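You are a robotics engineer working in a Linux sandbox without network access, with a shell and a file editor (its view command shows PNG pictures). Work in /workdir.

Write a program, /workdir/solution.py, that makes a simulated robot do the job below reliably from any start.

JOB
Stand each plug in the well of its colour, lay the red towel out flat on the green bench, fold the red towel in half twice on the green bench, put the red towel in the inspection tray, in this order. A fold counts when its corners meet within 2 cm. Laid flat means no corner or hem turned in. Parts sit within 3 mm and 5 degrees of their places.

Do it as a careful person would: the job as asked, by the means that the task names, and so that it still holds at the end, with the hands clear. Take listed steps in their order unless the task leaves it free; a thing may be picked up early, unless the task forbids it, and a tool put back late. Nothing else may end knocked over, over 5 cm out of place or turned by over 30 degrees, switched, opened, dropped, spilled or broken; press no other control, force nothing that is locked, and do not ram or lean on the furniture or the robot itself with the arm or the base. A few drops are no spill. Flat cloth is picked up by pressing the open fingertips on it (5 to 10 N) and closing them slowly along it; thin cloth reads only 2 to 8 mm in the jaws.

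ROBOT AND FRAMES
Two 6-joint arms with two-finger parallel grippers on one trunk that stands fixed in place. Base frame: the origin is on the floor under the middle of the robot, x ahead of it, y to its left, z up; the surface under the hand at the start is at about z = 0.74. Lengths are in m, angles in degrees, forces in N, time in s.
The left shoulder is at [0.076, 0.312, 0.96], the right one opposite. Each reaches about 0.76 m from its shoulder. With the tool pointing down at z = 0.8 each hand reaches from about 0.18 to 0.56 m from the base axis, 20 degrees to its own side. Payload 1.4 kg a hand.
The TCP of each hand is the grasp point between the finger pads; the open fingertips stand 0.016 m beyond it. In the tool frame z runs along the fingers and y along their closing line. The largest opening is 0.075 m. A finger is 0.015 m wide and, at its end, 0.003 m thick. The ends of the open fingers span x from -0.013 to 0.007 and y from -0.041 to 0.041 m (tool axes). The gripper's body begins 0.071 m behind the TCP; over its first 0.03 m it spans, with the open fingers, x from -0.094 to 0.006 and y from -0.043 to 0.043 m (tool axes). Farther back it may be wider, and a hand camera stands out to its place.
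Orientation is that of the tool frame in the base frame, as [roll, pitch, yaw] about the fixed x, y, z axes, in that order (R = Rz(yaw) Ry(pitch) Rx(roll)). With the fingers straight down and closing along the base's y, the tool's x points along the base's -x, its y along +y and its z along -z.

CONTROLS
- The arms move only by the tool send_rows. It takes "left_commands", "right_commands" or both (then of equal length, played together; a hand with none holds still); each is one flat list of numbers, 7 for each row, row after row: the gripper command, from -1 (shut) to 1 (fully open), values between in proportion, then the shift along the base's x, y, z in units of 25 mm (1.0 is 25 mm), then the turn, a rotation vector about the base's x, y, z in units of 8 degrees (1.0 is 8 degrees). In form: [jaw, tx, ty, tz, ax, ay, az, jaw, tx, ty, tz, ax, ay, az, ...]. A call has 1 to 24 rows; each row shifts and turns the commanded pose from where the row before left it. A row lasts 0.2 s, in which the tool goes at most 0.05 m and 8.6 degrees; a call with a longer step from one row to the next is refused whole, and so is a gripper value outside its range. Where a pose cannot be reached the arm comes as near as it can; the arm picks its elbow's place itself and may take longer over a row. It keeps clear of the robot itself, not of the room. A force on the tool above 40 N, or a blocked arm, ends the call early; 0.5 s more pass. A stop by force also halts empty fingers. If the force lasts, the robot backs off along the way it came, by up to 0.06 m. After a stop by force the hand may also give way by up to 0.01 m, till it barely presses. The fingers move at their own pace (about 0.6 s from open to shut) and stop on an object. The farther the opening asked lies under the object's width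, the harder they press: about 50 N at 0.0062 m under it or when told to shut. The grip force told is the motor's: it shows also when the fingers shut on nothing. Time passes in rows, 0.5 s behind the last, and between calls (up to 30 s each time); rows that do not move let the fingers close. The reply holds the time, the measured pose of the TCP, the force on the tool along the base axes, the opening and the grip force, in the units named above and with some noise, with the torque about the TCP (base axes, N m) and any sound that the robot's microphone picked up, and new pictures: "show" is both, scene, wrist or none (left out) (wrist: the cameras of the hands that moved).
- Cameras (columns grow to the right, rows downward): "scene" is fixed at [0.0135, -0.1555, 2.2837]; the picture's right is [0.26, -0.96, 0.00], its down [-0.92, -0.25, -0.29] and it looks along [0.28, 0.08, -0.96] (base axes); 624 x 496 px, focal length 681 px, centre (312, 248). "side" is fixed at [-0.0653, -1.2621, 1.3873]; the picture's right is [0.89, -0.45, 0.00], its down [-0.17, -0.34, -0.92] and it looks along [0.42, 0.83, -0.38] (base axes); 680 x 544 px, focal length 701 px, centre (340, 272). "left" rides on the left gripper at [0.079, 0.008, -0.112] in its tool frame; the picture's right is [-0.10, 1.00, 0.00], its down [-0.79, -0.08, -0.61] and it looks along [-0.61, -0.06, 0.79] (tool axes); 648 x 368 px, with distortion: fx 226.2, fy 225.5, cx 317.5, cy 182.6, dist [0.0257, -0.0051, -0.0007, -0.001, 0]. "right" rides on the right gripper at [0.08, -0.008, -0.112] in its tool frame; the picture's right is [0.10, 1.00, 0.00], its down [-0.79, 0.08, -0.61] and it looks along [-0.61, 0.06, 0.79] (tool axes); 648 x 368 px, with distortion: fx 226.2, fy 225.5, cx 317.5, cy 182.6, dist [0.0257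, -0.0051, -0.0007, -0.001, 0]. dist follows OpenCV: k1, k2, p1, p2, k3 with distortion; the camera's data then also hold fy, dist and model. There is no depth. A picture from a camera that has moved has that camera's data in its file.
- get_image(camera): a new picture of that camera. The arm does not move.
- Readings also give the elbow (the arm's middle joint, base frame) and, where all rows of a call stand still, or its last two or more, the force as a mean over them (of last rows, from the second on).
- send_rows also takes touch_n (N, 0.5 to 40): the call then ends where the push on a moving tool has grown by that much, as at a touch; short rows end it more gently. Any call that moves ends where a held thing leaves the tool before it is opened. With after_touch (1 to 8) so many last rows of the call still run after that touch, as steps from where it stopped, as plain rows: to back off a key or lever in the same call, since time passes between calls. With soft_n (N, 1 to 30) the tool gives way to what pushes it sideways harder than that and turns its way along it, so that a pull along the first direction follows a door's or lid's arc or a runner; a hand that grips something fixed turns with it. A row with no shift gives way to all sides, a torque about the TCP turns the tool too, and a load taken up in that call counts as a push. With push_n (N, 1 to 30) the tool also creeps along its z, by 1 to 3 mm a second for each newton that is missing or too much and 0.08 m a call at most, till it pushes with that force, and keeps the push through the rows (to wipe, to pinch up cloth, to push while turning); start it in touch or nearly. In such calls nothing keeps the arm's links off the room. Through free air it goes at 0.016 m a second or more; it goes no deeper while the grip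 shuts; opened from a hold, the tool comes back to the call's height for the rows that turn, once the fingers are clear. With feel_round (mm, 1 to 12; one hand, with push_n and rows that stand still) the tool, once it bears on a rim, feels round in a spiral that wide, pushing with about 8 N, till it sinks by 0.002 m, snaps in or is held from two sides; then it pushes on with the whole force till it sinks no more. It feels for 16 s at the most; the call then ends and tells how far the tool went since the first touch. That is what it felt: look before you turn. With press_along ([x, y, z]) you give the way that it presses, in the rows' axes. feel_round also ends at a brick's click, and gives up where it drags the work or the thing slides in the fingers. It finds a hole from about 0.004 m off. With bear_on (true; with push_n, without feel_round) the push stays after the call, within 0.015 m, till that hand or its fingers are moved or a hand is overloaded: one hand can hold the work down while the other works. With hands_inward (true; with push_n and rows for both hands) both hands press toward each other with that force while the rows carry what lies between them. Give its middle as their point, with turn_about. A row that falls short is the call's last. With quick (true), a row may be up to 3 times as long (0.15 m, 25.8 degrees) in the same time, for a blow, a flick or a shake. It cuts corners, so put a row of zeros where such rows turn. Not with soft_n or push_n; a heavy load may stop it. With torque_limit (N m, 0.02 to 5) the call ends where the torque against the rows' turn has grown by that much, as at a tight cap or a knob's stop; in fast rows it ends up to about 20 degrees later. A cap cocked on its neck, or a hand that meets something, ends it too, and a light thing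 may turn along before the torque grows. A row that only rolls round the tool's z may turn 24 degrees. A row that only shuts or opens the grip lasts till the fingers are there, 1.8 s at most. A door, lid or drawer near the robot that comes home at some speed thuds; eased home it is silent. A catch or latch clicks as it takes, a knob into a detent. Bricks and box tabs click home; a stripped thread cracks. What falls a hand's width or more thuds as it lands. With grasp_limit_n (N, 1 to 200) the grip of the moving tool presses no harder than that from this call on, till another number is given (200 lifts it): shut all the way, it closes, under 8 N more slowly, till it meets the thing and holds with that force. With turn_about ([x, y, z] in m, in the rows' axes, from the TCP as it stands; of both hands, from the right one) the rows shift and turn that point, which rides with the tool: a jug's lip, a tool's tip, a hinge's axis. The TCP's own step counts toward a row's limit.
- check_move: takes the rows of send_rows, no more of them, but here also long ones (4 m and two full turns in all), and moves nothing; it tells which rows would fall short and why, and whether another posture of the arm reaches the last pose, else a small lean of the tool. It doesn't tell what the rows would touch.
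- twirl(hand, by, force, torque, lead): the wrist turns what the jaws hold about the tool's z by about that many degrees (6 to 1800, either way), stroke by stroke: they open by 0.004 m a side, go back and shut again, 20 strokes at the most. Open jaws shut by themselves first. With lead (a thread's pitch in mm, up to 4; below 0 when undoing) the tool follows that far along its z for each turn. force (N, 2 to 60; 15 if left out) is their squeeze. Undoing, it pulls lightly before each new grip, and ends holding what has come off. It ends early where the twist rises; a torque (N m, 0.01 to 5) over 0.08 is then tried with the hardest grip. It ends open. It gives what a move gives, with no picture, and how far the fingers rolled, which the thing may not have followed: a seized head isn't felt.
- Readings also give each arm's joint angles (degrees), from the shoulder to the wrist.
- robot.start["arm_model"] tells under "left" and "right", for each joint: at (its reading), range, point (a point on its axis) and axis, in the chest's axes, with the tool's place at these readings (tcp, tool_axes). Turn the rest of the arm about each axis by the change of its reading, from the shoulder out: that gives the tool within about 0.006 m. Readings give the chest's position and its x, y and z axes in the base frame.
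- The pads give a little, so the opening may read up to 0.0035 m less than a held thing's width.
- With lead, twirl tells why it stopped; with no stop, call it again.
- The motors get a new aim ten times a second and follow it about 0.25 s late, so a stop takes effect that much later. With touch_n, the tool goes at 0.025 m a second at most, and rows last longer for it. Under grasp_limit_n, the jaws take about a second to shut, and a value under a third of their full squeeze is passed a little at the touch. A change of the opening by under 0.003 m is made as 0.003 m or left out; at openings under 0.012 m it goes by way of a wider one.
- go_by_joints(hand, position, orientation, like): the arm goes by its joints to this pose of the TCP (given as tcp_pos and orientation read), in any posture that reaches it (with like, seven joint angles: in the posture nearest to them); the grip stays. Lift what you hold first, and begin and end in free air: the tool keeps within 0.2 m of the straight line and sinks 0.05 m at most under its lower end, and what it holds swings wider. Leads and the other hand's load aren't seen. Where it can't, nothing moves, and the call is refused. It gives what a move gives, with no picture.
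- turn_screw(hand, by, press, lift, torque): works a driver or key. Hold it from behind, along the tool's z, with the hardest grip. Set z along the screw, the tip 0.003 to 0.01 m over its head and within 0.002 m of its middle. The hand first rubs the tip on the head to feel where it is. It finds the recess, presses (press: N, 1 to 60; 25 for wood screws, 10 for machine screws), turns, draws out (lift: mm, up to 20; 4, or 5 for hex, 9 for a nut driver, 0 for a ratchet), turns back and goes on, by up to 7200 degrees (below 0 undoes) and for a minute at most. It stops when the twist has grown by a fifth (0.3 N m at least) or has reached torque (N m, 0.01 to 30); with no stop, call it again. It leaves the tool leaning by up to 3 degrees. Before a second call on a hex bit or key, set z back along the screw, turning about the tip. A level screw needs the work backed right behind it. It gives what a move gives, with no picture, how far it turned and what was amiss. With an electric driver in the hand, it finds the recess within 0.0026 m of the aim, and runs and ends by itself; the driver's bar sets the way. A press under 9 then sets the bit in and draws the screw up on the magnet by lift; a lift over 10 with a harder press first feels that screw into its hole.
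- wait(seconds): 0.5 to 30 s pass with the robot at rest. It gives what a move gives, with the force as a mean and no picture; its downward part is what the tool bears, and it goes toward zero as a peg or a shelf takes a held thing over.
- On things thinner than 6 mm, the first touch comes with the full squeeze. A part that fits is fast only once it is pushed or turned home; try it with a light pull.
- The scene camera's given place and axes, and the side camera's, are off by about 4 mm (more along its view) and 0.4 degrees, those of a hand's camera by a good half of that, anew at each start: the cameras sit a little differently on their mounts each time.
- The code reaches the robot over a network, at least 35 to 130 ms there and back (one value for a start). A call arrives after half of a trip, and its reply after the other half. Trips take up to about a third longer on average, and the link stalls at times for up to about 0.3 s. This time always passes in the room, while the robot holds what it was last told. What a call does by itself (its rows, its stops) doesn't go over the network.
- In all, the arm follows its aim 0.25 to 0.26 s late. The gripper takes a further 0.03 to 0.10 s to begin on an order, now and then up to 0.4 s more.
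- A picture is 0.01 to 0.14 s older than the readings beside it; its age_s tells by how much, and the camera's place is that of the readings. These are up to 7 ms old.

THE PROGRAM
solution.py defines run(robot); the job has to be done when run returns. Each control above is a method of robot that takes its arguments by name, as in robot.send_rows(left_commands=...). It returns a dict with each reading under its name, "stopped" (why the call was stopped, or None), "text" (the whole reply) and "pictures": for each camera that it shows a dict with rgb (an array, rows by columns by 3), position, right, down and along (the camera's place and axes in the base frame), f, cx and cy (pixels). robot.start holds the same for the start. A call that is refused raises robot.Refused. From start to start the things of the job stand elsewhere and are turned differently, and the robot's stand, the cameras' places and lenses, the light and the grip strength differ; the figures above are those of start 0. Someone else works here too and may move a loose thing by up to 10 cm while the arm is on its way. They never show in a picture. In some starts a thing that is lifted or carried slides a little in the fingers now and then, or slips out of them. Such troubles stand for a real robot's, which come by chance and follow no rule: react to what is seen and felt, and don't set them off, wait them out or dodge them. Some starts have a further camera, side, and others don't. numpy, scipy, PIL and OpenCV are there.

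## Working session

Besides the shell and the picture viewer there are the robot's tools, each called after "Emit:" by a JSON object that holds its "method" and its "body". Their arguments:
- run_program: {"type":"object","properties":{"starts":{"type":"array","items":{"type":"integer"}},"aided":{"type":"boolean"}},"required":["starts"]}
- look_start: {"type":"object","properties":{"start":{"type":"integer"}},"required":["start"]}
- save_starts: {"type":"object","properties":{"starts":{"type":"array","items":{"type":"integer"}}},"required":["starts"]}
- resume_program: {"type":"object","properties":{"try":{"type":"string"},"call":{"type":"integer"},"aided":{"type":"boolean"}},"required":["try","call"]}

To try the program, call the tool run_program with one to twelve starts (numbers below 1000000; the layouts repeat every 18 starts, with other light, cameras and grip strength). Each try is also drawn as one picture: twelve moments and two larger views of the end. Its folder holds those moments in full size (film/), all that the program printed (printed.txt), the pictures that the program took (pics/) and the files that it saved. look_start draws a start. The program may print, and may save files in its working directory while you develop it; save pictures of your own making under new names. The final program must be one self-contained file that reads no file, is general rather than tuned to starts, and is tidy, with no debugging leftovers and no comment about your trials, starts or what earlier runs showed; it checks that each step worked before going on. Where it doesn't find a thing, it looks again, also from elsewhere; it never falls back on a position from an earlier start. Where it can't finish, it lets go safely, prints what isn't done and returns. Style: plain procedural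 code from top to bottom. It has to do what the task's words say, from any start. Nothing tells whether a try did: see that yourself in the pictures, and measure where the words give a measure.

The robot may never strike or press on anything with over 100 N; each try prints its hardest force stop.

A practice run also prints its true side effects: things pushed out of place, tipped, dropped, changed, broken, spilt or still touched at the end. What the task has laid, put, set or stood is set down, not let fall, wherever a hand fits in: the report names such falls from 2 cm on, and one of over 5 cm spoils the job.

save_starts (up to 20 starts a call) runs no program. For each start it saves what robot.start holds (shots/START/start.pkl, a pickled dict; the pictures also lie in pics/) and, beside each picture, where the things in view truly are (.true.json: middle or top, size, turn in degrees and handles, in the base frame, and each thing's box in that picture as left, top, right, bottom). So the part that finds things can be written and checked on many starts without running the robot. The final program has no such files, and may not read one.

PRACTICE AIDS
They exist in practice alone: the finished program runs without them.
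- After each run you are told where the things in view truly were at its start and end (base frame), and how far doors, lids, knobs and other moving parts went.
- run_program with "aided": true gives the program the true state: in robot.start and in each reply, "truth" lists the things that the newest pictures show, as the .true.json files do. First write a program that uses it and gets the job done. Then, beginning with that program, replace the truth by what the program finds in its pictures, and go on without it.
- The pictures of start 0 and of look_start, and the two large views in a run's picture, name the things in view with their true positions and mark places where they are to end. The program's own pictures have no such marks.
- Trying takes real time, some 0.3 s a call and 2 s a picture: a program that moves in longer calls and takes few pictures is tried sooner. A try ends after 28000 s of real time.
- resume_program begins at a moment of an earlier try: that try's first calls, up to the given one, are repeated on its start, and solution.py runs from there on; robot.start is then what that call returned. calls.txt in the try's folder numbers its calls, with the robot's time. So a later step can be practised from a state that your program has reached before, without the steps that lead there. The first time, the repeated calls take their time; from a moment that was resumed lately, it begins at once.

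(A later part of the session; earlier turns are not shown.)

```bash
cd /workdir; cat src/40_motion.py; cat dev/devtools.py | head -150
```

```text
# ---------------------------------------------------------------- moving

def finger_corners(opening, side):
    """Corners of a hull round one finger, in the tool frame."""
    levels = ((TIP, -0.010, 0.003), (-0.064, -0.094, 0.027))
    return np.array([[x, side * (opening / 2 + y), z] for z, back, thick in levels
                     for x in (back, 0.006) for y in (0.0, thick)])


def arm_balls(job, hand, q, opening=FULL_OPEN):
    """Middles and radii of balls that cover the hand and the arm, in the bench frame."""
    place, axes, (shoulder, elbow, wrist, cuff) = chain(hand, q)
    half = opening / 2
    tool = np.array([[-0.002, side * (half + 0.002), 0.008, 0.009] for side in (-1, 1)]
                    + [[-0.018, side * (half + 0.006), -0.022, 0.022] for side in (-1, 1)]
                    + [[x, side * (half + 0.010), -0.056, 0.020] for side in (-1, 1) for x in (-0.008, -0.044, -0.078)]
                    + [[-0.044, 0, -0.085, 0.056], [-0.044, 0, -0.140, 0.036], [0.030, 0, -0.125, 0.020],
                       [0.085, 0, -0.117, 0.028]])
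    motor = cuff + 0.055 * unit(np.cross(cuff - wrist, np.cross(EZ, direction(q[0]))))
    links = [motor, cuff, (cuff + wrist) / 2, *np.linspace(wrist, elbow, 6), *np.linspace(elbow, shoulder, 5)[1:]]
    middles = np.vstack([place + tool[:, :3] @ axes.T, links])
    return (middles - job.origin) @ job.frame, np.r_[tool[:, 3], 0.04, 0.045, 0.06, [0.045] * 5, 0.06, [0.045] * 4]


def arm_mask(job, view, hand):
    """The pixels of a view that an arm may cover."""
    mask = np.zeros(view.light.shape, np.uint8)
    for middle, radius in zip(*arm_balls(job, hand, read_joints(job, hand), job.reply[hand + "_grip_width"])):
        depth = (middle - view.place) @ view.axes[:, 2]
        if depth > 0.4 * length(middle - view.place):
            size = view.focal[0] * (1.15 * radius + 0.015) * length(middle - view.place) / depth ** 2
            cv2.circle(mask, tuple(np.round(project(view, middle)).astype(int).tolist()), int(size), 1, -1)
    return mask > 0


def stand_mask(job, view):
    """The pixels of a view that the slab under the arms covers."""
    return shape_mask(view, (np.array(list(itertools.product(*np.transpose(SLAB)))) - job.origin) @ job.frame)


def box_distance(points, low, high):
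    return length(np.maximum(np.maximum(low - points, points - high), 0))


def leaflet_distance(job, points):
    if job.leaflet is None:
        return np.ones(np.shape(points)[:-1])
    local = (points - job.leaflet.foot) @ job.leaflet.axes
    return box_distance(local, [0, -job.leaflet.half, -0.2], [0.3, job.leaflet.half, 0.315])


def fixed_distance(job, points):
    """Distance of points from the robot's own stand, from the leaflet and from the row of plugs once it is complete."""
    in_base = points @ job.frame.T + job.origin
    distances = [box_distance(in_base, *SLAB), box_distance(in_base, *POST), leaflet_distance(job, points)]
    if len(job.seated) == len(COLOURS):
        distances.append(box_distance((points - in_rack(job.rack, WELLS_MIDDLE)) @ rotation(EZ * job.rack[2]), *PLUG_ROW))
    return np.min(distances, 0)


def arm_gap(balls, others):
    return (length(balls[0][:, None] - others[0]) - balls[1][:, None] - others[1]).min()


def room(job, hand, q, opening=FULL_OPEN, other=None):
    """Least gap between this arm and the stand, the leaflet and the other arm."""
    middles, radii = arm_balls(job, hand, q, opening)
    gap = (fixed_distance(job, middles) - radii)[:-2].min()
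    return gap if other is None else min(gap, arm_gap((middles, radii), other))


def other_hand(hand):
    return HANDS[1 - HANDS.index(hand)]


def is_holding(job, hand):
    return job.arms[hand].least_width > 0


def other_balls(job, hand):
    return arm_balls(job, other_hand(hand), read_joints(job, other_hand(hand)))


def send(job, rows, **options):
    """Play rows (by hand) in calls of 24 at most, until one is stopped."""
    count = len(next(iter(rows.values())))
    show = options.pop("show", None)
    for first in range(0, count, 24):
        commands = {hand + "_commands": np.ravel(steps[first:first + 24]).tolist() for hand, steps in rows.items()}
        last = {"show": show} if show and first + 24 >= count else {}
        job.reply = job.robot.send_rows(**commands, **options, **last)
        for hand in HANDS:
            if job.reply[hand + "_grip_width"] < job.arms[hand].least_width:
                job.arms[hand].least_width = -1.0
                raise Slipped("it slipped out of the %s hand" % hand)
        if job.reply["stopped"]:
            return False
    return True


def jaw(job, hand):
    return float(np.clip(2 * job.arms[hand].opening / FULL_OPEN - 1, -1, 1))


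def follow(job, paths, speed=0.15, rest=0, **options):
    """Lead hands through poses of the motors (base frame) in straight lines, in step with each other."""
    rows = {hand: [] for hand in paths}
    here = {hand: read_pose(job.reply, hand) for hand in paths}
    for goals in zip(*paths.values()):
        goals = dict(zip(paths, goals))
        steps = {hand: np.r_[(goals[hand][0] - here[hand][0]) / 0.025,
                             np.degrees(rotation_vector(goals[hand][1] @ here[hand][1].T)) / 8] for hand in paths}
        count = max(1, *(int(np.ceil(max(length(step[:3]) / (8 * speed), length(step[3:]) / min(1.0, 8 * speed))))
                         for step in steps.values()))
        for hand in paths:
            rows[hand] += [[jaw(job, hand), *steps[hand] / count]] * count
        here = goals
    for hand in paths:
        rows[hand] += [[jaw(job, hand), 0, 0, 0, 0, 0, 0]] * rest
    return send(job, rows, **options)


def move(job, paths, **options):
    """Lead hands through true poses (bench frame) in straight lines."""
    return follow(job, {hand: [chain(hand, motor_joints(job, hand, np.asarray(place, float), axes))[:2]
                               for place, axes in path] for hand, path in paths.items()}, **options)


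def shift(job, hand, by, **options):
    place, axes = read_pose(job.reply, hand)
    return follow(job, {hand: [(place + job.frame @ by, axes)]}, **options)


def set_jaws(job, hands, opening, rows=1, **options):
    """Open or shut the jaws of one hand or of several, over so many rows."""
    steps = {}
    for hand in [hands] if isinstance(hands, str) else hands:
        before = 2 * job.reply[hand + "_grip_width"] / FULL_OPEN - 1
        job.arms[hand].opening, job.arms[hand].least_width = opening, -1.0
        steps[hand] = [[value, 0, 0, 0, 0, 0, 0] for value in np.linspace(min(before, 1), jaw(job, hand), rows + 1)[1:]]
    return send(job, steps, **options)


def joint_path(job, hand, goal, height):
    """Joint angles from here to the goal with the fingertips at least so high, clear of everything; or None."""
    here, other = read_joints(job, hand), other_balls(job, hand)
    opening = job.reply[hand + "_grip_width"]

    def raised(q, by):
        place, axes, _ = chain(hand, q)
        return joints_for(hand, place + by * EZ, axes)

    def tip_height(q):
        return chain(hand, q)[0][2] - TIP - job.origin[2]

    wanted = min(0.015, room(job, hand, here, opening, other) - 0.003, room(job, hand, goal, opening, other) - 0.003)
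    lowest = min(height, tip_height(here), tip_height(goal)) - 0.01
    folded = lambda q: np.r_[q[0], FOLDED[1:5], q[5]]
    for stops in ([], [raised((here + goal) / 2, 0.05)], [raised(here, 0.06), raised(goal, 0.06)],
                  [raised(here, 0.14), raised(goal, 0.14)], [folded((here + goal) / 2)], [folded(here), folded(goal)]):
        stops = [here, *stops, goal]
        path = []
        for a, b in zip(stops, stops[1:]):
            turn = np.degrees(max(np.abs(b - a).max(), length(rotation_vector(chain(hand, b)[1] @ chain(hand, a)[1].T))))
            path += list(np.linspace(a, b, 2 + int(max(turn / 7.5, length(chain(hand, b)[0] - chain(hand, a)[0]) / 0.036)))[1:])
        if all(slack(q) > min(0, slack(here)) and tip_height(q) > lowest and room(job, hand, q, opening, other) > wanted
               for q in path):
            return path
    return None


def swing(job, hand, goal, height=0.10, beside=False, **options):
    """Go through free air to these joint angles. The other arm makes way, unless this one is to work beside it."""
    path = joint_path(job, hand, goal, height)
    tight = path is None or min(arm_gap(arm_balls(job, hand, q), other_balls(job, hand)) for q in path) < 0.05
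    if tight and not beside and not is_holding(job, other_hand(hand)):
        park(job, other_hand(hand), away=True)
        path = joint_path(job, hand, goal, height)
    if path is None:
        raise Trouble("the %s arm has no clear way" % hand)
    return follow(job, {hand: [chain(hand, q)[:2] for q in path]}, **{"speed": 0.22, **options})


def travel(job, hand, place, axes, height=0.10, beside=False, **options):
    """Go to a pose by way of free air: up, across and down."""
    here, held = pose(job, hand)
    if here[2] - TIP < height - 0.01:
        move(job, {hand: [(at_height(here, height + TIP), held)]})
    if place[2] - TIP >= height - 0.01:
        return swing(job, hand, motor_joints(job, hand, place, axes), height, beside, **options)
    swing(job, hand, motor_joints(job, hand, at_height(place, height + TIP), axes), height, beside)
    return move(job, {hand: [(place, axes)]}, **options)


FOLDED = np.radians([0, -28, 118, 82, 0, 0])


def covered_share(job, hand, q, points):
    """The share of these points that the arm would hide from the scene camera."""
    middles, radii = arm_balls(job, hand, q)
    sights = unit(points - job.scene.place)
    off = length(np.cross(sights[:, None], middles - job.scene.place))
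    return np.mean(np.any(off < 1.15 * radii + 0.02, 1))


def park(job, hand, keep_in_view=None, away=False):
    """Fold the arm out of the way of the other one, or out of the scene camera's sight of some points."""
    here = read_joints(job, hand)
    if keep_in_view is not None and covered_share(job, hand, here, keep_in_view) == 0:
        return
    outward = 1 if hand == "left" else -1
    choices = [np.r_[np.radians(turn) * outward, FOLDED[1:]] for turn in ([75] if away else range(-60, 136, 15))]
    cost = lambda q: abs(q[0] - here[0]) + (0 if away else 300 * covered_share(job, hand, q, keep_in_view))
    place, axes = pose(job, hand)
    if place[2] < 0.10:
        move(job, {hand: [(at_height(place, 0.11), axes)]})
    for q in sorted(choices, key=cost):
        if np.abs(q - here).max() < 0.05:
            return
        path = joint_path(job, hand, q, 0.10)
        if path is not None:
            follow(job, {hand: [chain(hand, step)[:2] for step in path]}, speed=0.22)
            return


import pickle, os, sys, time
DEV = Record(n=0, notes=None, truth=None, truth0=None, calls=0, force=False, last=None, cap=100000, side=False, t0=time.time())
def note(*a):
    if DEV.notes is None:
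        DEV.notes = open('notes.txt', 'w') if os.path.exists('calls.txt') or '/runs/' in os.getcwd() else sys.stdout
    with np.printoptions(precision=3, suppress=True, linewidth=200):
        print('[%d]' % DEV.calls, *[round(float(x), 4) if isinstance(x, (float, np.floating)) else x for x in a], file=DEV.notes, flush=True)
def dev_view(job, name, view, picture):
    if '/runs/' not in os.getcwd(): return
    DEV.n += 1
    os.makedirs('v', exist_ok=True)
    d = {k: v for k, v in vars(view).items() if k not in ('rgb', 'soft', 'light', 'bench', 'wood', 'red', 'hidden', 'shades')}
    d['png'] = cv2.imencode('.png', np.asarray(picture['rgb'])[..., ::-1])[1]
    d['hid'] = cv2.imencode('.png', (view.hidden > 0.5).astype(np.uint8))[1]; d.pop('gripper', None); d.update(rack=job.rack, leaflet=job.leaflet and vars(job.leaflet), truth0=DEV.truth0)
    d.update(truth=DEV.truth, origin=job.origin, frame=job.frame, calls=DEV.calls, name=name)
    pickle.dump(d, open('v/%03d_%s.pkl' % (DEV.n, name), 'wb'))
    view.tag = DEV.n
class Spy:
    def __init__(s, robot):
        s._r = robot; s.start = robot.start; s.Refused = robot.Refused; DEV.truth = DEV.truth0 = robot.start.get('truth')
    def __getattr__(s, name):
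        f = getattr(s._r, name)
        def g(**kw):
            DEV.calls += 1
            if DEV.calls > DEV.cap: note('CAP'); DEV.cap = 100000; raise Trouble('cap') if False else SystemError('call cap')
            r = f(**kw)
            if r.get('pictures'): DEV.truth = r.get('truth')
            if r.get('stopped') and 'touch' not in r['stopped']: note('STOP', r['stopped'][:110])
            for k in r:
                if 'sound' in k or 'heard' in k: note('SOUND', k, r[k])
            return r
        return g
def true_thing(job, name):
    found = [t for t in DEV.truth or [] if t['name'] == name]
    return found[-1] if found else None
def true_frame(truth, frame):
    b = [t for t in truth if t['name'] == 'green bench' and 'top' in t][0]
    yaw = heading(frame[:, 0]); y = np.radians(b['yaw']); y += np.round((yaw - y) / (np.pi / 2)) * np.pi / 2
    return np.array(b['top']), rotation(EZ * y)
def to_bench(job, p):
    o, f = true_frame(DEV.truth0, job.frame) if DEV.truth0 else (job.origin, job.frame)
    return (np.asarray(p, float) - o) @ f
def checkpoint(job, name):
    note('CHECKPOINT', name, 'call', DEV.calls, 'clock', job.reply.get('clock'))
    pickle.dump(({k: v for k, v in vars(job).items() if k not in ('robot', 'reply')}, DEV.calls), open('state_%s.pkl' % name, 'wb'))
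def restore(robot, path):
    d, DEV.calls = pickle.load(open(path, 'rb'))
    job = Record(robot=robot, **d)
    job.reply = robot.wait(seconds=0.5); DEV.calls = int(open('/workdir/dev/call%d.txt' % start_number()).read())
    for h in HANDS:
        if job.reply[h + '_grip_width'] > 0.015: job.arms[h].opening = job.reply[h + '_grip_width']; job.arms[h].least_width = -1.0
    return job
def state(job, h, tag='', *more):
    r = job.reply; note(tag, h, pose(job, h)[0], 'F', r[h + '_force'], 'w', r[h + '_grip_width'], r[h + '_grip_force'], (r['stopped'] or '')[:16], *more)
def true_plug(job, colour):
    t = true_thing(job, colour + ' setting plug')
    return t and (to_bench(job, t['centre']), t['tilt'])
def check_plug(job, colour, fit, foot=None):
    t = true_plug(job, colour)
    note('  plug', colour, fit and round(float(fit.score), 2), fit and t and (fit.foot + 0.028 * fit.up - t[0]) * 1000, t, fit and np.degrees(np.arccos(fit.up[2])), '' if foot is None else (fit.foot - foot) * 1000)
def check_held(job, hand, colour, view, grip, fit):
    t = true_plug(job, colour)
    note('  held', colour, 'w', job.reply[hand + '_grip_width'], round(float(fit.score), 2), t and ((view.tool[0] + view.tool[1] @ grip + 0.028 * EZ - t[0]) * 1000, (fit.foot + 0.028 * EZ - t[0]) * 1000, t[1]), 'drift', drift(job, hand, view) * 1000)
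def towel_truth(job, tag=''):
    t = true_thing(job, 'red towel')
    if not t: return None
    C = to_bench(job, t['own_corners'])
    note('TOWEL', tag, C.ravel(), 'open', t['lies_open'], 'top', round(t['top_z'] - 0.74, 3), 'gaps', np.array([length(a - b) for a, b in itertools.combinations(C, 2)]).round(3) * 1000)
    return C
def side_shot(job, must=False):
    if not DEV.truth0: return
    if 'side' in job.robot.start['pictures'] or DEV.side: job.robot.get_image(camera='side')
    elif must: job.robot.get_image(camera='scene')
def start_number():
    import re
    return int(re.findall(r'start(\d+)', os.getcwd())[-1])

def about_right(towel, folds):
    return fills_rectangle(towel) and 0.8 < towel.area / TOWEL_SIDE ** 2 * 2 ** folds < 1.15
```

```bash
cd /workdir; cat dev/t11_body.py dev/go.sh dev/last.sh dev/bb.sh dev/batch_tail.py dev/variants.py dev/lk.py dev/wv.py; ls dev | tr '\n' ' '
```

```text
def run(robot):
    job,args=resume(robot)
    DEV.force='force' in args
    if args[0]=='flat':
        flatten(job); first=0
        if 'only' in args: return
    else: first=int(args[0])
    for a in args:
        if "=" in a: exec(a,globals())
    note('RESULT',fold_and_put_away(job,first))
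#!/bin/bash
# go.sh body.py RUN STATE [CALL] [args]: build an experiment that resumes from that state
cd /workdir; body=$1; run=$2; st=$3; call=$4; shift 4
[ "$call" == "-" ] && call=$(python3 -c "
import re;print([l.split('call')[1].split()[0] for l in open('runs/$run/notes.txt') if 'CHECKPOINT $st ' in l][-1])")
echo "$run $st $@" >> dev/resume.txt; echo $((call+1)) > dev/call${run##*start}.txt
cat dev/towel_exp.py dev/$body > dev/exp_now.py; dev/build.sh exp_now.py; echo resume $run call $call
#!/bin/bash
# notes of the newest runs (n back), without view lines
cd /workdir; for r in $(ls runs | tail -${1:-1}); do echo == $r; grep -v "\] view\|  tip \|STOP.*changed by as much" runs/$r/notes.txt | cut -c1-${2:-200}; done
#!/bin/bash
cd /workdir; cat src/*.py dev/devtools.py dev/batch_tail.py dev/variants.py > solution.py; python3 -m py_compile solution.py && wc -l solution.py; python3 -m pyflakes solution.py 2>&1 | head
def toss_plugs(job):
    """dev only: throw the plugs that stand in the towel's way off the bench, by the truth"""
    look_at_bench(job)
    for colour in COLOURS:
        t = true_plug(job, colour)
        if t and t[1] < 15: job.plugs[colour] = Record(foot=at_height(t[0], float(tray_height(job, t[0]))), up=EZ)
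    for colour in list(job.plugs):
        plug = job.plugs[colour]
        takes = ways_to_hold(job, surroundings(job, colour), colour, plug.foot, plug.up, HOLDS, range(0, 360, 30))
        job.plugs.pop(colour)
        if not takes or (plug.foot[1] < -0.2 and tray_height(job, plug.foot) == 0): continue
        hold = min(takes.values(), key=lambda h: h.cost); hand = hold.hand
        place = grip_place(colour, plug.foot, EZ, hold.axes); job.arms[hand].opening = 0.04
        try:
            travel(job, hand, place + 0.08 * EZ, hold.axes)
            move(job, {hand: [(place, hold.axes)]}, rest=1); set_jaws(job, hand, 0.0)
            park(job, hand, away=True); set_jaws(job, hand, 0.04)
        except Trouble as e: note('toss', e)
    job.seated = set(COLOURS)
    job.plugs = {c: Record(foot=well_place(job.rack, c) + WELL_FLOOR * EZ, up=EZ) for c in COLOURS}
_run = run
def run(robot):
    global seat_plugs, unseen_plugs
    n = start_number()
    DEV.force = True
    variants(n)
    if DEV.toss: seat_plugs, unseen_plugs = toss_plugs, lambda job: []
    note('VARIANT', [vars(p) for p in PLEATS])
    try: _run(robot)
    except SystemError as e: print(e)
    except Exception:
        import traceback; traceback.print_exc(); note('CRASH', traceback.format_exc()[-600:])
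def variants(n):
    DEV.cap, DEV.toss = 410, True
    if n % 2: vars(PLEATS[2]).update(opening=0.054, inset=0.016, along=True, short=0.018, high=0.09)
# lk.py RUN:call,call ... : top views (bench frame) of the scene pictures nearest to those calls
import sys,glob,pickle,cv2,numpy as np
sys.path.insert(0,'/workdir/dev')
S=int(sys.argv[1]); cols=int(sys.argv[2]); ims=[]
for a in sys.argv[3:]:
    r,cs=a.split(':'); r=glob.glob('/workdir/runs/*%s'%r)[-1] if '_' in r else sorted(glob.glob('/workdir/runs/*_start%s'%r))[-1]
    vs=[pickle.load(open(f,'rb')) for f in sorted(glob.glob(r+'/v/*_scene.pkl'))]
    for c in cs.split(','):
        v=min(vs,key=lambda v:abs(v['calls']-int(c))); im=cv2.imdecode(v['png'],1)
        xs,ys=np.meshgrid(np.linspace(0.13,-0.41,S),np.linspace(0.34,-0.20,S)+(float(__import__('os').environ.get('DY',0))),indexing='ij')
        P=(np.stack([xs,ys,0*xs],-1)-v['place'])@v['axes']; px=P[...,:2]/P[...,2:]*v['focal']+v['centre']
        o=cv2.remap(im,px[...,0].astype(np.float32),px[...,1].astype(np.float32),cv2.INTER_CUBIC)
        cv2.putText(o,r.split('start')[1]+'@%d'%v['calls'],(2,12),0,0.45,(255,255,255),1); ims.append(o)
cols=min(cols,len(ims)); out=np.zeros((-(-len(ims)//cols)*S,cols*S,3),np.uint8)
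for k,i in enumerate(ims): out[k//cols*S:(k//cols+1)*S,k%cols*S:(k%cols+1)*S]=i
cv2.imwrite('/workdir/dev/a.png',out)
# wv.py cols width start:from-to[:cam] ...: stored views
import sys,glob,pickle,cv2,numpy as np
cols=int(sys.argv[1]); W=int(sys.argv[2]); ims=[]
for a in sys.argv[3:]:
    a=a.split(':'); r=glob.glob('/workdir/runs/*%s'%a[0])[-1] if '_' in a[0] else sorted(glob.glob('/workdir/runs/*_start%s'%a[0]))[-1]
    lo,hi=map(int,a[1].split('-'))
    for f in sorted(glob.glob(r+'/v/*.pkl')):
        v=pickle.load(open(f,'rb'))
        if lo<=v['calls']<=hi and (len(a)<3 or v['name'][0] in a[2]):
            i=cv2.imdecode(v['png'],1)
            if v['name']=='scene':
                c=(np.array([-0.15,0.05,0])-v['place'])@v['axes']; c=c[:2]/c[2]*v['focal']+v['centre']
                i=cv2.getRectSubPix(i,(440,250),tuple(map(float,c)))
            else: i=i[0:270,80:560]
            o=cv2.resize(i,(W,W*9//16),interpolation=cv2.INTER_CUBIC); cv2.putText(o,'%s %s %d'%(r.split('start')[1],v['name'],v['calls']),(2,14),0,0.5,(255,0,255),1); ims.append(o)
H=W*9//16; cols=min(cols,len(ims)); out=np.zeros((-(-len(ims)//cols)*H,cols*W,3),np.uint8)
for k,i in enumerate(ims): out[k//cols*H:(k//cols+1)*H,k%cols*W:(k%cols+1)*W]=i
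cv2.imwrite('/workdir/dev/a.png',out); print(len(ims))
_all.py a.png all_body.py b.png base0.py batch_tail.py bb.sh build.sh call.txt call14.txt call5.txt call6.txt devtools.py ends.py exp_cal.py exp_now.py exp_p1.py exp_p2.py exp_p3.py exp_t1.py exp_t2.py exp_t3.py exp_t4.py exp_t5.py fit0.py fit1.py fit2.py fit3.py fit4.py fit5.py fit6.py fit7.py fit8.py fits.pkl fl.py go.sh last.sh lays.py lib.py lk.py mk2.py mk3.py mkset.py obs.pkl pics.py resume.txt scenes0.png scenes1.png scenes2.png set.pkl set2.pkl set3.pkl src_0950 src_1005 src_1120 src_sweep t1.py t10.py t10_body.py t11.py t11_body.py t12.py t12_body.py t13.py t13_body.py t14.py t14_body.py t15.py t15_body.py t16.py t16_body.py t17.py t17_body.py t18.py t19.py t2.py t20.py t21.py t22.py t23.py t24.py t25.py t26.py t27.py t28.py t29.py t3.py t30.py t31.py t32.py t33.py t34.py t35.py t36.py t37.py t38.py t39.py t3_body.py t4.py t40.py t41.py t42.py t43.py t44.py t45.py t46.py t47.py t4_body.py t5.py t5_body.py t6.py t6_body.py t7.py t7_body.py t8.py t8_body.py t9.py t9_body.py tl.sh towel_exp.py tw.py two.sh variants.py wr.py wv.py zr.py 
```

```bash
cd /workdir; for s in 36 42; do echo == $s; grep -v "\] view\|  tip \|STOP.*changed by as much" runs/065_start$s/notes.txt | awk -F'[][]' '$2+0>=(('$s'==36)?200:285)' | cut -c1-230 | head -75; done
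```

```text
== 36
[205] slide 1.5708 {'left': np.float64(0.0011160793951602438), 'right': np.float64(0.000745228213937868)}
[207] slid left [-0.031  0.18   0.02 ] F [-5.8, 1.1, 5.2] w 0.0695 0.0 
[207] slid right [-0.028 -0.06   0.017] F [-6.2, -1.6, 6.5] w 0.07 0.0 
[213] TOWEL look [-0.339  0.164  0.001 -0.25  -0.164  0.014  0.092 -0.092  0.002 -0.001  0.242  0.001] open 0.99 top 0.014 gaps [340. 501. 347. 350. 476. 347.]
[214] CHECKPOINT s214 call 214 clock 375.7
[214] SHAPE 0 0.978 [344.956 348.845 349.57  352.655] 13.1264
[215] TOWEL look [-0.339  0.164  0.001 -0.25  -0.164  0.014  0.092 -0.092  0.002 -0.001  0.242  0.001] open 0.99 top 0.014 gaps [340. 501. 347. 350. 476. 347.]
[216] CHECKPOINT f0 call 216 clock 375.7
[216] SHAPE 0 0.978 [344.949 348.609 349.679 352.586] 13.2661
[216] FOLD 0 (np.float64(0.6923180095286043), [(array([-0.167,  0.191,  0.   ]), -75, 0), (array([-0.082, -0.119,  0.   ]), 105, 0)])
[219]   wrong 0.0
[222]   wrong 0.0
[231] pinched left [-0.168  0.194  0.017] F [-0.8, -0.6, 9.4] w 0.006 23.9  [-0.168  0.194  0.001]
[231] pinched right [-0.081 -0.123  0.016] F [-3.0, 0.3, 9.7] w 0.0017 26.8  [-0.081 -0.123  0.   ]
[232] TOWEL pleat [-0.329  0.165  0.001 -0.235 -0.164  0.015  0.079 -0.096  0.002 -0.023  0.241  0.001] open 0.91 top 0.016 gaps [342. 484. 315. 322. 457. 352.]
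[234]   carried left [-0.003  0.222  0.209] F [0.0, -1.1, 1.9] w 0.0019 25.9  [0.008 0.222 0.198] -45.5065
[234]   carried right [-0.002 -0.101  0.207] F [0.5, 0.3, 0.3] w 0.0015 25.8  [ 0.009 -0.1    0.196] -45.2441
[235] TOWEL carried [ 0.012  0.242  0.035 -0.024 -0.106  0.045  0.048 -0.12   0.041  0.026  0.224  0.045] open 0.11 top 0.205 gaps [350. 364.  25.  73. 334. 345.]
[237]   carried left [-0.237  0.223  0.026] F [1.5, -0.5, -1.3] w 0.0019 25.7  [-0.227  0.223  0.014] -38.6056
[237]   carried right [-0.236 -0.101  0.026] F [-0.3, 0.2, -1.4] w 0.0015 24.5  [-0.227 -0.103  0.013] -36.8189
[238] TOWEL carried [-0.073  0.244  0.001 -0.085 -0.097  0.001 -0.065 -0.121  0.001 -0.073  0.23   0.003] open 0.51 top 0.025 gaps [341. 365.  14.  31. 327. 351.]
[245] TOWEL look [-0.073  0.244  0.001 -0.085 -0.096  0.001 -0.065 -0.121  0.001 -0.073  0.23   0.003] open 0.51 top 0.024 gaps [340. 365.  14.  32. 326. 351.]
[246] CHECKPOINT f1 call 246 clock 435.5
[246] SHAPE 1 0.49 [168.281 176.4   354.69  359.702] 17.7879
[249]   wrong 0.0
[252]   wrong 0.0
[255] slide 1.597 {'left': np.float64(0.0020800752840083453), 'right': np.float64(0.0015089862787953795)}
[257] slid left [-0.052  0.072  0.024] F [-1.1, 2.5, 6.5] w 0.0704 0.0 
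[257] slid right [-0.28   0.061  0.019] F [-0.4, -2.3, 6.6] w 0.0695 0.0 
[262] TOWEL look [ 0.025  0.005  0.001 -0.313 -0.013  0.001 -0.336 -0.034  0.001  0.012  0.003  0.003] open 0.51 top 0.024 gaps [338. 363.  13.  31. 325. 350.]
[263] CHECKPOINT f2 call 263 clock 473.0
[263] SHAPE 1 0.49 [173.752 174.689 347.149 358.792] 12.591
[263] FOLD 1 (np.float64(7.487833237729397), [(array([-0.169,  0.139,  0.   ]), -85, 22), (array([-0.156, -0.004,  0.   ]), 95, 38)])
[266]   wrong 0.0
[269]   wrong 0.0
[276] pinched left [-0.165  0.136  0.019] F [-0.4, 0.3, 9.9] w 0.0058 17.0  [-0.164  0.13   0.004]
[276] pinched right [-0.153 -0.001  0.017] F [-2.4, -2.1, 10.0] w 0.0126 11.0  [-0.154  0.009  0.005]
[277] TOWEL pleat [ 0.01   0.011  0.001 -0.29  -0.015  0.001 -0.31  -0.036  0.001 -0.006  0.006  0.001] open 0.44 top 0.028 gaps [301. 323.  17.  29. 285. 307.]
[279]   carried left [-0.006  0.13   0.197] F [0.6, -0.6, 0.9] w 0.0039 13.1  [0.004 0.124 0.186] -41.3598
[279]   carried right [-0.003 -0.015  0.194] F [-0.2, 1.0, 0.9] w 0.0114 14.6  [ 0.007 -0.006  0.185] -35.9833
[280] TOWEL carried [ 0.026  0.093  0.001 -0.033  0.09   0.001 -0.013 -0.019  0.015  0.017 -0.002  0.042] open 0.1 top 0.199 gaps [ 59. 119. 104. 112. 112.  44.]
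[282]   carried left [-0.235  0.13   0.025] F [1.1, -0.9, -2.7] w 0.0039 13.3  [-0.225  0.124  0.013] -35.7753
[282]   carried right [-0.236 -0.005  0.021] F [1.1, 0.6, -2.0] w 0.0116 15.6  [-0.228  0.003  0.01 ] -28.5172
[283] TOWEL carried [-0.017  0.089  0.001 -0.096  0.09   0.001 -0.119 -0.015  0.001 -0.085 -0.009  0.004] open 0.28 top 0.032 gaps [ 79. 146. 119. 107. 100.  35.]
[291] TOWEL look [-0.016  0.088  0.001 -0.096  0.09   0.001 -0.119 -0.015  0.001 -0.085 -0.009  0.003] open 0.29 top 0.03 gaps [ 80. 146. 119. 107. 100.  35.]
[292] CHECKPOINT f3 call 292 clock 540.5
[292] AGAIN
[293] TOWEL look [-0.016  0.088  0.001 -0.096  0.09   0.001 -0.119 -0.015  0.001 -0.085 -0.009  0.003] open 0.29 top 0.03 gaps [ 80. 146. 119. 107. 100.  35.]
[294] CHECKPOINT s294 call 294 clock 540.5
[294] DRAG
[297] corner moved [ 0.004 -0.004  0.   ]
[301] pinched left [-0.086  0.171  0.019] F [3.1, 1.4, 11.4] w 0.0022 26.9  [-0.087  0.171  0.003]
[308] TOWEL dragged [-0.066  0.419  0.001 -0.147  0.093  0.001 -0.136  0.004  0.007 -0.151  0.24   0.002] open 0.44 top 0.062 gaps [336. 421. 198.  90. 147. 237.]
[308]   end [-0.139  0.012  0.   ] 0.4029 0.158
[311] corner moved [ 0.003 -0.004  0.   ]
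[318] pinched right [-0.145  0.028  0.016] F [3.3, -0.1, 11.4] w 0.0019 28.9  [-0.145  0.029 -0.   ]
[330]   taut 8 0.4547 [4.107 4.407]
[331] TOWEL hanging [ 0.065  0.36   0.265  0.043  0.072  0.113  0.044 -0.142  0.346  0.062  0.153  0.209] open 0.15 top 0.354 gaps [326. 509. 214. 316. 127. 326.]
[334] TOWEL laid [-0.221  0.381  0.001 -0.103  0.102  0.001 -0.308 -0.114  0.007 -0.187  0.189  0.003] open 0.57 top 0.023 gaps [303. 503. 195. 298. 121. 326.]
[334]   tips [-0.314  0.337  0.005] [-0.31  -0.115  0.007]
[340] corner moved [ 0.001 -0.005  0.   ]
[346] pinched left [-0.107  0.083  0.017] F [3.0, -2.5, 10.6] w 0.0024 23.2  [-0.106  0.083  0.001]
[354]   taut 4 0.3169 [4.989 4.392]
[355] TOWEL hanging [ 0.069  0.249  0.065  0.082  0.186  0.369  0.07  -0.126  0.38   0.031 -0.077  0.054] open 0.07 top 0.4 gaps [311. 490. 328. 312. 414. 332.]
[358] TOWEL laid [-0.036  0.26   0.001 -0.302  0.201  0.002 -0.311 -0.115  0.011 -0.02  -0.085  0.001] open 0.84 top 0.019 gaps [272. 465. 345. 316. 402. 293.]
[358]   tips [-0.31   0.197  0.007] [-0.311 -0.117  0.009]
[364] TOWEL look [-0.05   0.272  0.001 -0.308  0.212  0.002 -0.316 -0.095  0.028 -0.026 -0.076  0.001] open 0.84 top 0.028 gaps [265. 454. 349. 308. 403. 292.]
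[365] CHECKPOINT s365 call 365 clock 678.6
[365] SHAPE 0 0.827 [288.519 308.501 340.37  352.266] 16.2981
[365] COMB
[368]   wrong 0.0
[371]   wrong 0.0
[380] slide 2.234 {'left': np.float64(0.001443277183926131), 'right': np.float64(0.0008016357229844312)}
[381] slid left [-0.31   0.177  0.019] F [-1.0, 1.5, 3.3] w 0.0702 0.1 
[381] slid right [-0.311 -0.044  0.019] F [0.6, -0.9, 2.7] w 0.0697 0.0 
== 42
[287]   taut 3 0.3381 [5.519 5.478]
[288] TOWEL hanging [ 0.017 -0.097  0.062  0.07  -0.091  0.381  0.064  0.254  0.386  0.097  0.229  0.055] open 0.09 top 0.395 gaps [323. 480. 336. 345. 458. 334.]
[291] TOWEL laid [ 0.001 -0.124  0.001 -0.289 -0.089  0.006 -0.289  0.251  0.016  0.035  0.225  0.005] open 0.91 top 0.018 gaps [292. 474. 351. 340. 451. 325.]
[291]   tips [-0.293  0.251  0.006] [-0.294 -0.085  0.005]
[297] TOWEL look [ 0.013 -0.126  0.001 -0.325 -0.097  0.013 -0.317  0.246  0.001  0.031  0.224  0.005] open 0.97 top 0.013 gaps [339. 497. 350. 343. 479. 349.]
[298] CHECKPOINT s298 call 298 clock 543.9
[298] SHAPE 0 0.975 [342.637 346.558 349.625 355.272] 10.8641
[299] TOWEL look [ 0.013 -0.126  0.001 -0.325 -0.097  0.013 -0.317  0.246  0.001  0.031  0.224  0.005] open 0.97 top 0.013 gaps [339. 497. 350. 343. 479. 349.]
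[300] CHECKPOINT f0 call 300 clock 543.9
[300] SHAPE 0 0.976 [342.809 346.604 349.689 355.221] 10.8792
[300] FOLD 0 (np.float64(0.6815309917736048), [(array([-0.141,  0.224,  0.   ]), -93, 0), (array([-0.156, -0.097,  0.   ]), 87, 0)])
[303]   wrong 0.0
[306]   wrong 0.0
[315] pinched left [-0.142  0.229  0.017] F [-1.3, -1.3, 8.1] w 0.0023 28.9  [-0.142  0.229  0.001]
[315] pinched right [-0.156 -0.101  0.017] F [0.0, 1.3, 9.8] w 0.0015 35.6  [-0.155 -0.101  0.001]
[316] TOWEL pleat [ 0.007 -0.126  0.001 -0.309 -0.099  0.013 -0.303  0.245  0.001  0.018  0.23   0.005] open 0.91 top 0.014 gaps [317. 483. 356. 344. 464. 321.]
[318]   carried left [0.032 0.245 0.211] F [-0.1, 0.5, 0.0] w 0.0023 29.1  [0.043 0.245 0.2  ] -45.5088
[318]   carried right [ 0.03  -0.078  0.211] F [-0.9, 0.2, 0.5] w 0.0015 34.8  [ 0.041 -0.077  0.2  ] -45.0125
[319] TOWEL carried [ 0.032 -0.093  0.045  0.006 -0.073  0.047  0.048  0.263  0.036  0.085  0.252  0.055] open 0.14 top 0.207 gaps [ 33. 356. 349. 339. 335.  43.]
[321]   carried left [-0.202  0.248  0.025] F [0.1, -0.9, -2.1] w 0.0023 28.7  [-0.193  0.248  0.012] -34.961
[321]   carried right [-0.2   -0.08   0.025] F [1.4, 0.4, -1.1] w 0.0015 35.1  [-0.191 -0.08   0.012] -35.0566
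[322] TOWEL carried [-0.031 -0.096  0.001 -0.049 -0.077  0.001 -0.03   0.262  0.003 -0.032  0.256  0.009] open 0.48 top 0.022 gaps [ 26. 358. 352. 340. 334.   9.]
[329] TOWEL look [-0.032 -0.096  0.001 -0.05  -0.077  0.001 -0.03   0.262  0.003 -0.032  0.256  0.009] open 0.49 top 0.016 gaps [ 26. 358. 352. 340. 334.   9.]
[330] CHECKPOINT f1 call 330 clock 592.8
[330] SHAPE 1 0.484 [166.618 174.836 351.732 356.443] 13.7916
[333]   wrong 0.0
[336]   wrong 0.0
[342] slide 1.6232 {'left': np.float64(0.0017903898699143245), 'right': np.float64(0.001519605196413712)}
[344] slid left [-0.037  0.095  0.024] F [2.4, 0.1, 8.7] w 0.0693 0.0 
[344] slid right [-0.267  0.082  0.018] F [1.6, 0.6, 4.9] w 0.0695 0.0 
[349] TOWEL look [-0.321 -0.002  0.001 -0.31   0.004  0.001  0.036  0.019  0.003  0.029  0.02   0.009] open 0.5 top 0.016 gaps [ 13. 358. 351. 346. 339.   9.]
[350] CHECKPOINT f2 call 350 clock 628.8
[350] SHAPE 1 0.492 [170.33  176.377 350.739 359.393] 12.3276
[350] FOLD 1 (np.float64(7.077321408675625), [(array([-0.152,  0.163,  0.   ]), -86, 30), (array([-0.143,  0.02 ,  0.   ]), 94, 30)])
[353]   wrong 0.0
[356]   wrong 0.0
[363] pinched left [-0.148  0.158  0.018] F [-0.4, 1.7, 9.2] w 0.0042 15.1  [-0.147  0.15   0.005]
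[363] pinched right [-0.141  0.024  0.018] F [-0.2, -0.7, 10.9] w 0.0126 13.1  [-0.141  0.032  0.005]
[364] TOWEL pleat [-0.297 -0.006  0.001 -0.287  0.     0.001  0.019  0.013  0.003  0.011  0.014  0.008] open 0.44 top 0.031 gaps [ 12. 317. 309. 306. 298.   9.]
[366]   carried left [0.029 0.155 0.194] F [-0.7, 0.3, 0.5] w 0.0042 14.3  [0.039 0.147 0.184] -38.5033
[366]   carried right [0.032 0.011 0.196] F [-2.7, -0.3, 0.4] w 0.0124 11.2  [0.042 0.018 0.186] -38.6865
[367] TOWEL carried [ 0.036  0.011  0.017 -0.022  0.078  0.001  0.018  0.06   0.002  0.081  0.005  0.042] open 0.11 top 0.198 gaps [ 90.  54.  52.  44. 133.  93.]
[369]   carried left [-0.2    0.146  0.024] F [1.5, 0.1, -1.5] w 0.0042 14.2  [-0.191  0.139  0.013] -31.7581
[369]   carried right [-0.202  0.017  0.024] F [1.2, 0.2, -1.7] w 0.0124 11.6  [-0.194  0.025  0.012] -30.0987
[370] TOWEL carried [-0.031  0.002  0.014 -0.052  0.081  0.001  0.009  0.078  0.008 -0.039  0.002  0.012] open 0.28 top 0.033 gaps [83. 86.  8. 61. 81. 90.]
[377] TOWEL look [-0.031  0.003  0.015 -0.052  0.08   0.001  0.01   0.077  0.009 -0.039  0.     0.014] open 0.29 top 0.032 gaps [81. 85.  9. 63. 82. 91.]
[378] CHECKPOINT f3 call 378 clock 692.4
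[378] AGAIN
[379] TOWEL look [-0.031  0.003  0.015 -0.052  0.08   0.001  0.01   0.077  0.009 -0.039  0.     0.014] open 0.29 top 0.032 gaps [81. 85.  9. 63. 82. 91.]
[380] CHECKPOINT s380 call 380 clock 692.4
[380] DRAG
[384] corner moved [ 0.003 -0.001  0.   ]
[389] pinched left [-0.053  0.182  0.018] F [-0.6, 2.6, 9.3] w 0.0021 54.6  [-0.053  0.182  0.002]
[395] TOWEL dragged [-0.101  0.263  0.007 -0.118  0.296  0.031 -0.159  0.119  0.001 -0.186  0.083  0.005] open 0.32 top 0.065 gaps [ 44. 155. 199. 184. 225.  45.]
[395]   end [-0.201  0.088  0.   ] 0.3283 0.2308
[398] corner moved [ 0.006 -0.003  0.   ]
[405] pinched right [-0.205  0.104  0.016] F [-0.1, -2.9, 9.7] w 0.0019 31.7  [-0.206  0.105 -0.   ]
[411] CAP
```

```bash
cd /workdir; python3 dev/lays.py 065 | cut -c1-200 | head -60
```

```text
36 169 w 1.7 2.4 hang x [104.  86.] far [-40. -20.] corner-tip [ 36. -20.  -3.] [ 3. 15. -4.] moved [ 8. 26. -3.] [-1. -5. -3.] 0.82
36 358 w 2.4 1.9 hang x [82. 70.] far [-36. -20.] corner-tip [ 8.  4. -5.] [0. 2. 2.] moved [-6. 11.  0.] [-5. 20. 17.] 0.84
38 166 w 2.0 2.2 hang x [58. 71.] far [-23. -21.] corner-tip [-2. -2. -1.] [ 16. -12.  -6.] moved [12.  5. -4.] [-5.  0.  0.] 0.87
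38 289 w 2.2 2.0 hang x [45. 53.] far [18. 16.] corner-tip [-5. -5. 10.] [0. 1. 3.] moved [-18.   0. -11.] [-12. -10.  -1.] 0.98
38 362 w 2.0 2.0 hang x [64. 48.] far [-28. -51.] corner-tip [ 5. -3. -4.] [ 2. 10. 10.] moved [ 6.  5. 15.] [11. -6. -2.] 0.85
40 150 w 1.8 2.2 hang x [69. 84.] far [  4. -65.] corner-tip [  0. -11.   1.] [ 10. -17.  -8.] moved [ 2. -2.  4.] [ 13. -12.   0.] 0.88
40 225 w 2.2 1.6 hang x [57. 69.] far [ 15. -31.] corner-tip [-3. -9. 11.] [ 0. -3.  2.] moved [-17.  15. -10.] [-12.   3.   0.] 0.97
40 309 w 7.0 2.7 hang x [76. 82.] far [-72. -80.] corner-tip [-10. -13.  -5.] [28.  1. -7.] moved [16. 20. 28.] [-1.  5.  0.] 0.78
40 397 w 1.8 1.8 hang x [24. 46.] far [19. 22.] corner-tip [-2. -9. 13.] [-1.  2.  1.] moved [-11.  18.   0.] [-18.   8.  -6.] 1.0 
41 140 w 1.9 2.2 hang x [68. 89.] far [ 17. -12.] corner-tip [ 0. -5.  5.] [18. -6. -7.] moved [-20.  10. -14.] [-49.  13.  28.] 0.96
42 254 w 2.3 2.5 hang x [109.  84.] far [ -6. -97.] corner-tip [ 80. -58.  -4.] [21. 16. -5.] moved [ 1. -2.  0.] [-27.  -9.  14.] 0.78
42 291 w 1.9 1.9 hang x [64. 70.] far [ 1. 35.] corner-tip [ 4.  0. 10.] [ 5. -4.  1.] moved [-28.  -5. -15.] [-36.  -8.   7.] 0.97
43 231 w 2.2 8.6 hang x [95. 65.] far [-24. -71.] corner-tip [17. -1. -7.] [  6. -26.  10.] moved [ 3. -4.  1.] [  3.   1. -16.] 0.8 
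44 147 w 1.7 2.0 hang x [68. 85.] far [-27. -12.] corner-tip [ 0. -2.  8.] [ 20. -15.  -4.] moved [ -1. -15.  13.] [  1. -11.  -6.] 0.83
44 222 w 1.7 2.0 hang x [63. 74.] far [-31.  -9.] corner-tip [ 0. -8.  9.] [ 3.  9. -4.] moved [0. 0. 4.] [ 12. -17.  13.] 0.86
44 294 w 2.2 2.0 hang x [71. 70.] far [-80. -42.] corner-tip [ 5. -9.  0.] [ 1.  2. -2.] moved [-16.  44.   9.] [-1.  0. -5.] 0.82
44 370 w 2.0 1.4 hang x [59. 62.] far [-5. -9.] corner-tip [ 0. -8. 12.] [1. 2. 7.] moved [6. 8. 4.] [  5. -11.   0.] 0.92
50 336 w 2.1 1.9 hang x [94. 67.] far [-41. -33.] corner-tip [ 15. -28.  -3.] [ -1. -11.   1.] moved [11.  5.  0.] [11. -5.  0.] 0.84
53 156 w 1.8 1.6 hang x [81. 48.] far [  7. -36.] corner-tip [ 32.  24. -11.] [ 2. -1. -2.] moved [4. 1. 1.] [ 8. -2.  0.] 0.86
53 232 w 1.9 1.8 hang x [27. 47.] far [-24. -13.] corner-tip [ 0. -8. 18.] [ 2.  1. -5.] moved [-14.  -9.   0.] [ 5. -7. 24.] 0.88
53 308 w 1.9 1.8 hang x [53. 53.] far [-41. -85.] corner-tip [  4. -15.  -8.] [  5.   4. -10.] moved [-2. 32. 13.] [7. 8. 2.] 0.83
53 382 w 1.6 2.2 hang x [34. 36.] far [11.  4.] corner-tip [ 0. -2. 12.] [ 0. -1. 11.] moved [-27.  -3. -15.] [-18. -14. -17.] 0.99
```

```bash
cd /workdir; ls runs/065_start44/pics | grep side | tr '\n' ' '; cat dev/tw.py; grep -n "hanging\|laid" runs/065_start44/notes.txt | cut -c1-220
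```

```text
000_side.json 000_side.png 097_side.json 097_side.png 142_side.json 142_side.png 146_side.json 146_side.png 172_side.json 172_side.png 176_side.json 176_side.png 184_side.json 184_side.png 226_side.json 226_side.png 254_side.json 254_side.png 257_side.json 257_side.png 264_side.json 264_side.png 302_side.json 302_side.png 329_side.json 329_side.png 333_side.json 333_side.png 340_side.json 340_side.png 382_side.json 382_side.png 408_side.json 408_side.png 411_side.json 411_side.png 418_side.json 418_side.png # tw.py RUN [cams] [cols] [size] [first] [last]: crops round the red towel
import cv2,glob,sys,numpy as np,os
a=sys.argv[1:]+[None]*6
r=a[0] if '_' in a[0] else sorted(os.listdir('/workdir/runs'))[-int(a[0])]; pat=a[1] or 'side,scene,left,right'; cols=int(a[2] or 6); S=int(a[3] or 250)
fs=sorted((f for p in pat.split(',') for f in glob.glob(f'/workdir/runs/{r}/pics/*{p}.png') if '/000_' not in f),key=lambda f:int(os.path.basename(f).split('_')[0]))
fs=fs[int(a[4] or 0):int(a[5]) if a[5] else None]; ims=[]
for f in fs:
    i=cv2.imread(f); g=i.astype(np.float32); red=(g[...,2]-g[...,1]-np.abs(g[...,1]-g[...,0]))/(g.sum(2)+30)>0.13
    n,l,st,_=cv2.connectedComponentsWithStats(cv2.morphologyEx(red.astype(np.uint8),cv2.MORPH_CLOSE,np.ones((9,9))))
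    if n>1:
        x,y,w,h,_=st[1+np.argmax(st[1:,4])]; s=max(w,h,150)*1.25; c=(x+w/2,y+h/2)
    else: s=max(i.shape[:2]); c=(i.shape[1]/2,i.shape[0]/2)
    k=S/s; o=cv2.warpAffine(cv2.GaussianBlur(i,(0,0),max(0.01,0.35/k if k<1 else 0.01)),np.array([[k,0,S/2-k*c[0]],[0,k,S/2-k*c[1]]]),(S,S),flags=cv2.INTER_CUBIC)
    cv2.putText(o,os.path.basename(f)[:-4],(2,12),0,0.45,(255,0,255),1); ims.append(o)
cols=min(cols,len(ims)); out=np.zeros((-(-len(ims)//cols)*S,cols*S,3),np.uint8)
for k,i in enumerate(ims): out[k//cols*S:(k//cols+1)*S,k%cols*S:(k%cols+1)*S]=i
cv2.imwrite('/workdir/dev/a.png',out); print(len(ims))
81:[117] TOWEL hanging [ 0.068  0.274  0.387  0.096 -0.005  0.26   0.119 -0.148  0.286  0.084  0.047  0.144] open 0.13 top 0.406 gaps [308. 437. 333. 147. 128. 244.]
82:[120] TOWEL laid [-0.31   0.303  0.017 -0.176  0.02   0.027 -0.331 -0.145  0.001 -0.093  0.068  0.006] open 0.39 top 0.027 gaps [313. 449. 320. 228.  98. 319.]
88:[144] TOWEL hanging [ 0.068  0.224  0.383  0.083  0.19   0.058  0.053 -0.151  0.068  0.085 -0.116  0.384] open 0.07 top 0.395 gaps [327. 490. 340. 342. 447. 320.]
89:[147] TOWEL laid [-0.307  0.221  0.017 -0.027  0.215  0.011 -0.012 -0.134  0.001 -0.287 -0.114  0.009] open 0.83 top 0.026 gaps [280. 462. 336. 349. 419. 276.]
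120:[219] TOWEL hanging [ 0.056  0.247  0.05   0.063  0.222  0.382  0.074 -0.09   0.376  0.055 -0.1    0.048] open 0.11 top 0.382 gaps [333. 469. 347. 312. 464. 329.]
121:[222] TOWEL laid [-0.031  0.263  0.005 -0.31   0.22   0.017 -0.308 -0.09   0.006 -0.009 -0.085  0.001] open 0.88 top 0.024 gaps [283. 449. 349. 310. 429. 299.]
152:[291] TOWEL hanging [ 0.071  0.207  0.382  0.067  0.271  0.098  0.049 -0.064  0.056  0.07  -0.085  0.373] open 0.15 top 0.387 gaps [291. 425. 292. 338. 450. 318.]
153:[294] TOWEL laid [-0.304  0.206  0.008 -0.08   0.276  0.016 -0.042 -0.066  0.011 -0.309 -0.086  0.01 ] open 0.79 top 0.04 gaps [235. 378. 292. 344. 428. 268.]
184:[367] TOWEL hanging [ 0.056  0.236  0.045  0.059  0.221  0.382  0.062 -0.097  0.382  0.049 -0.112  0.048] open 0.09 top 0.382 gaps [337. 474. 348. 318. 472. 335.]
185:[370] TOWEL laid [-0.005  0.233  0.015 -0.308  0.217  0.022 -0.307 -0.095  0.014 -0.009 -0.116  0.001] open 0.92 top 0.022 gaps [304. 446. 349. 312. 448. 299.]
```

```bash
cd /workdir; python3 dev/tw.py 065_start44 side 4 380 3 15
```

```text
12
```

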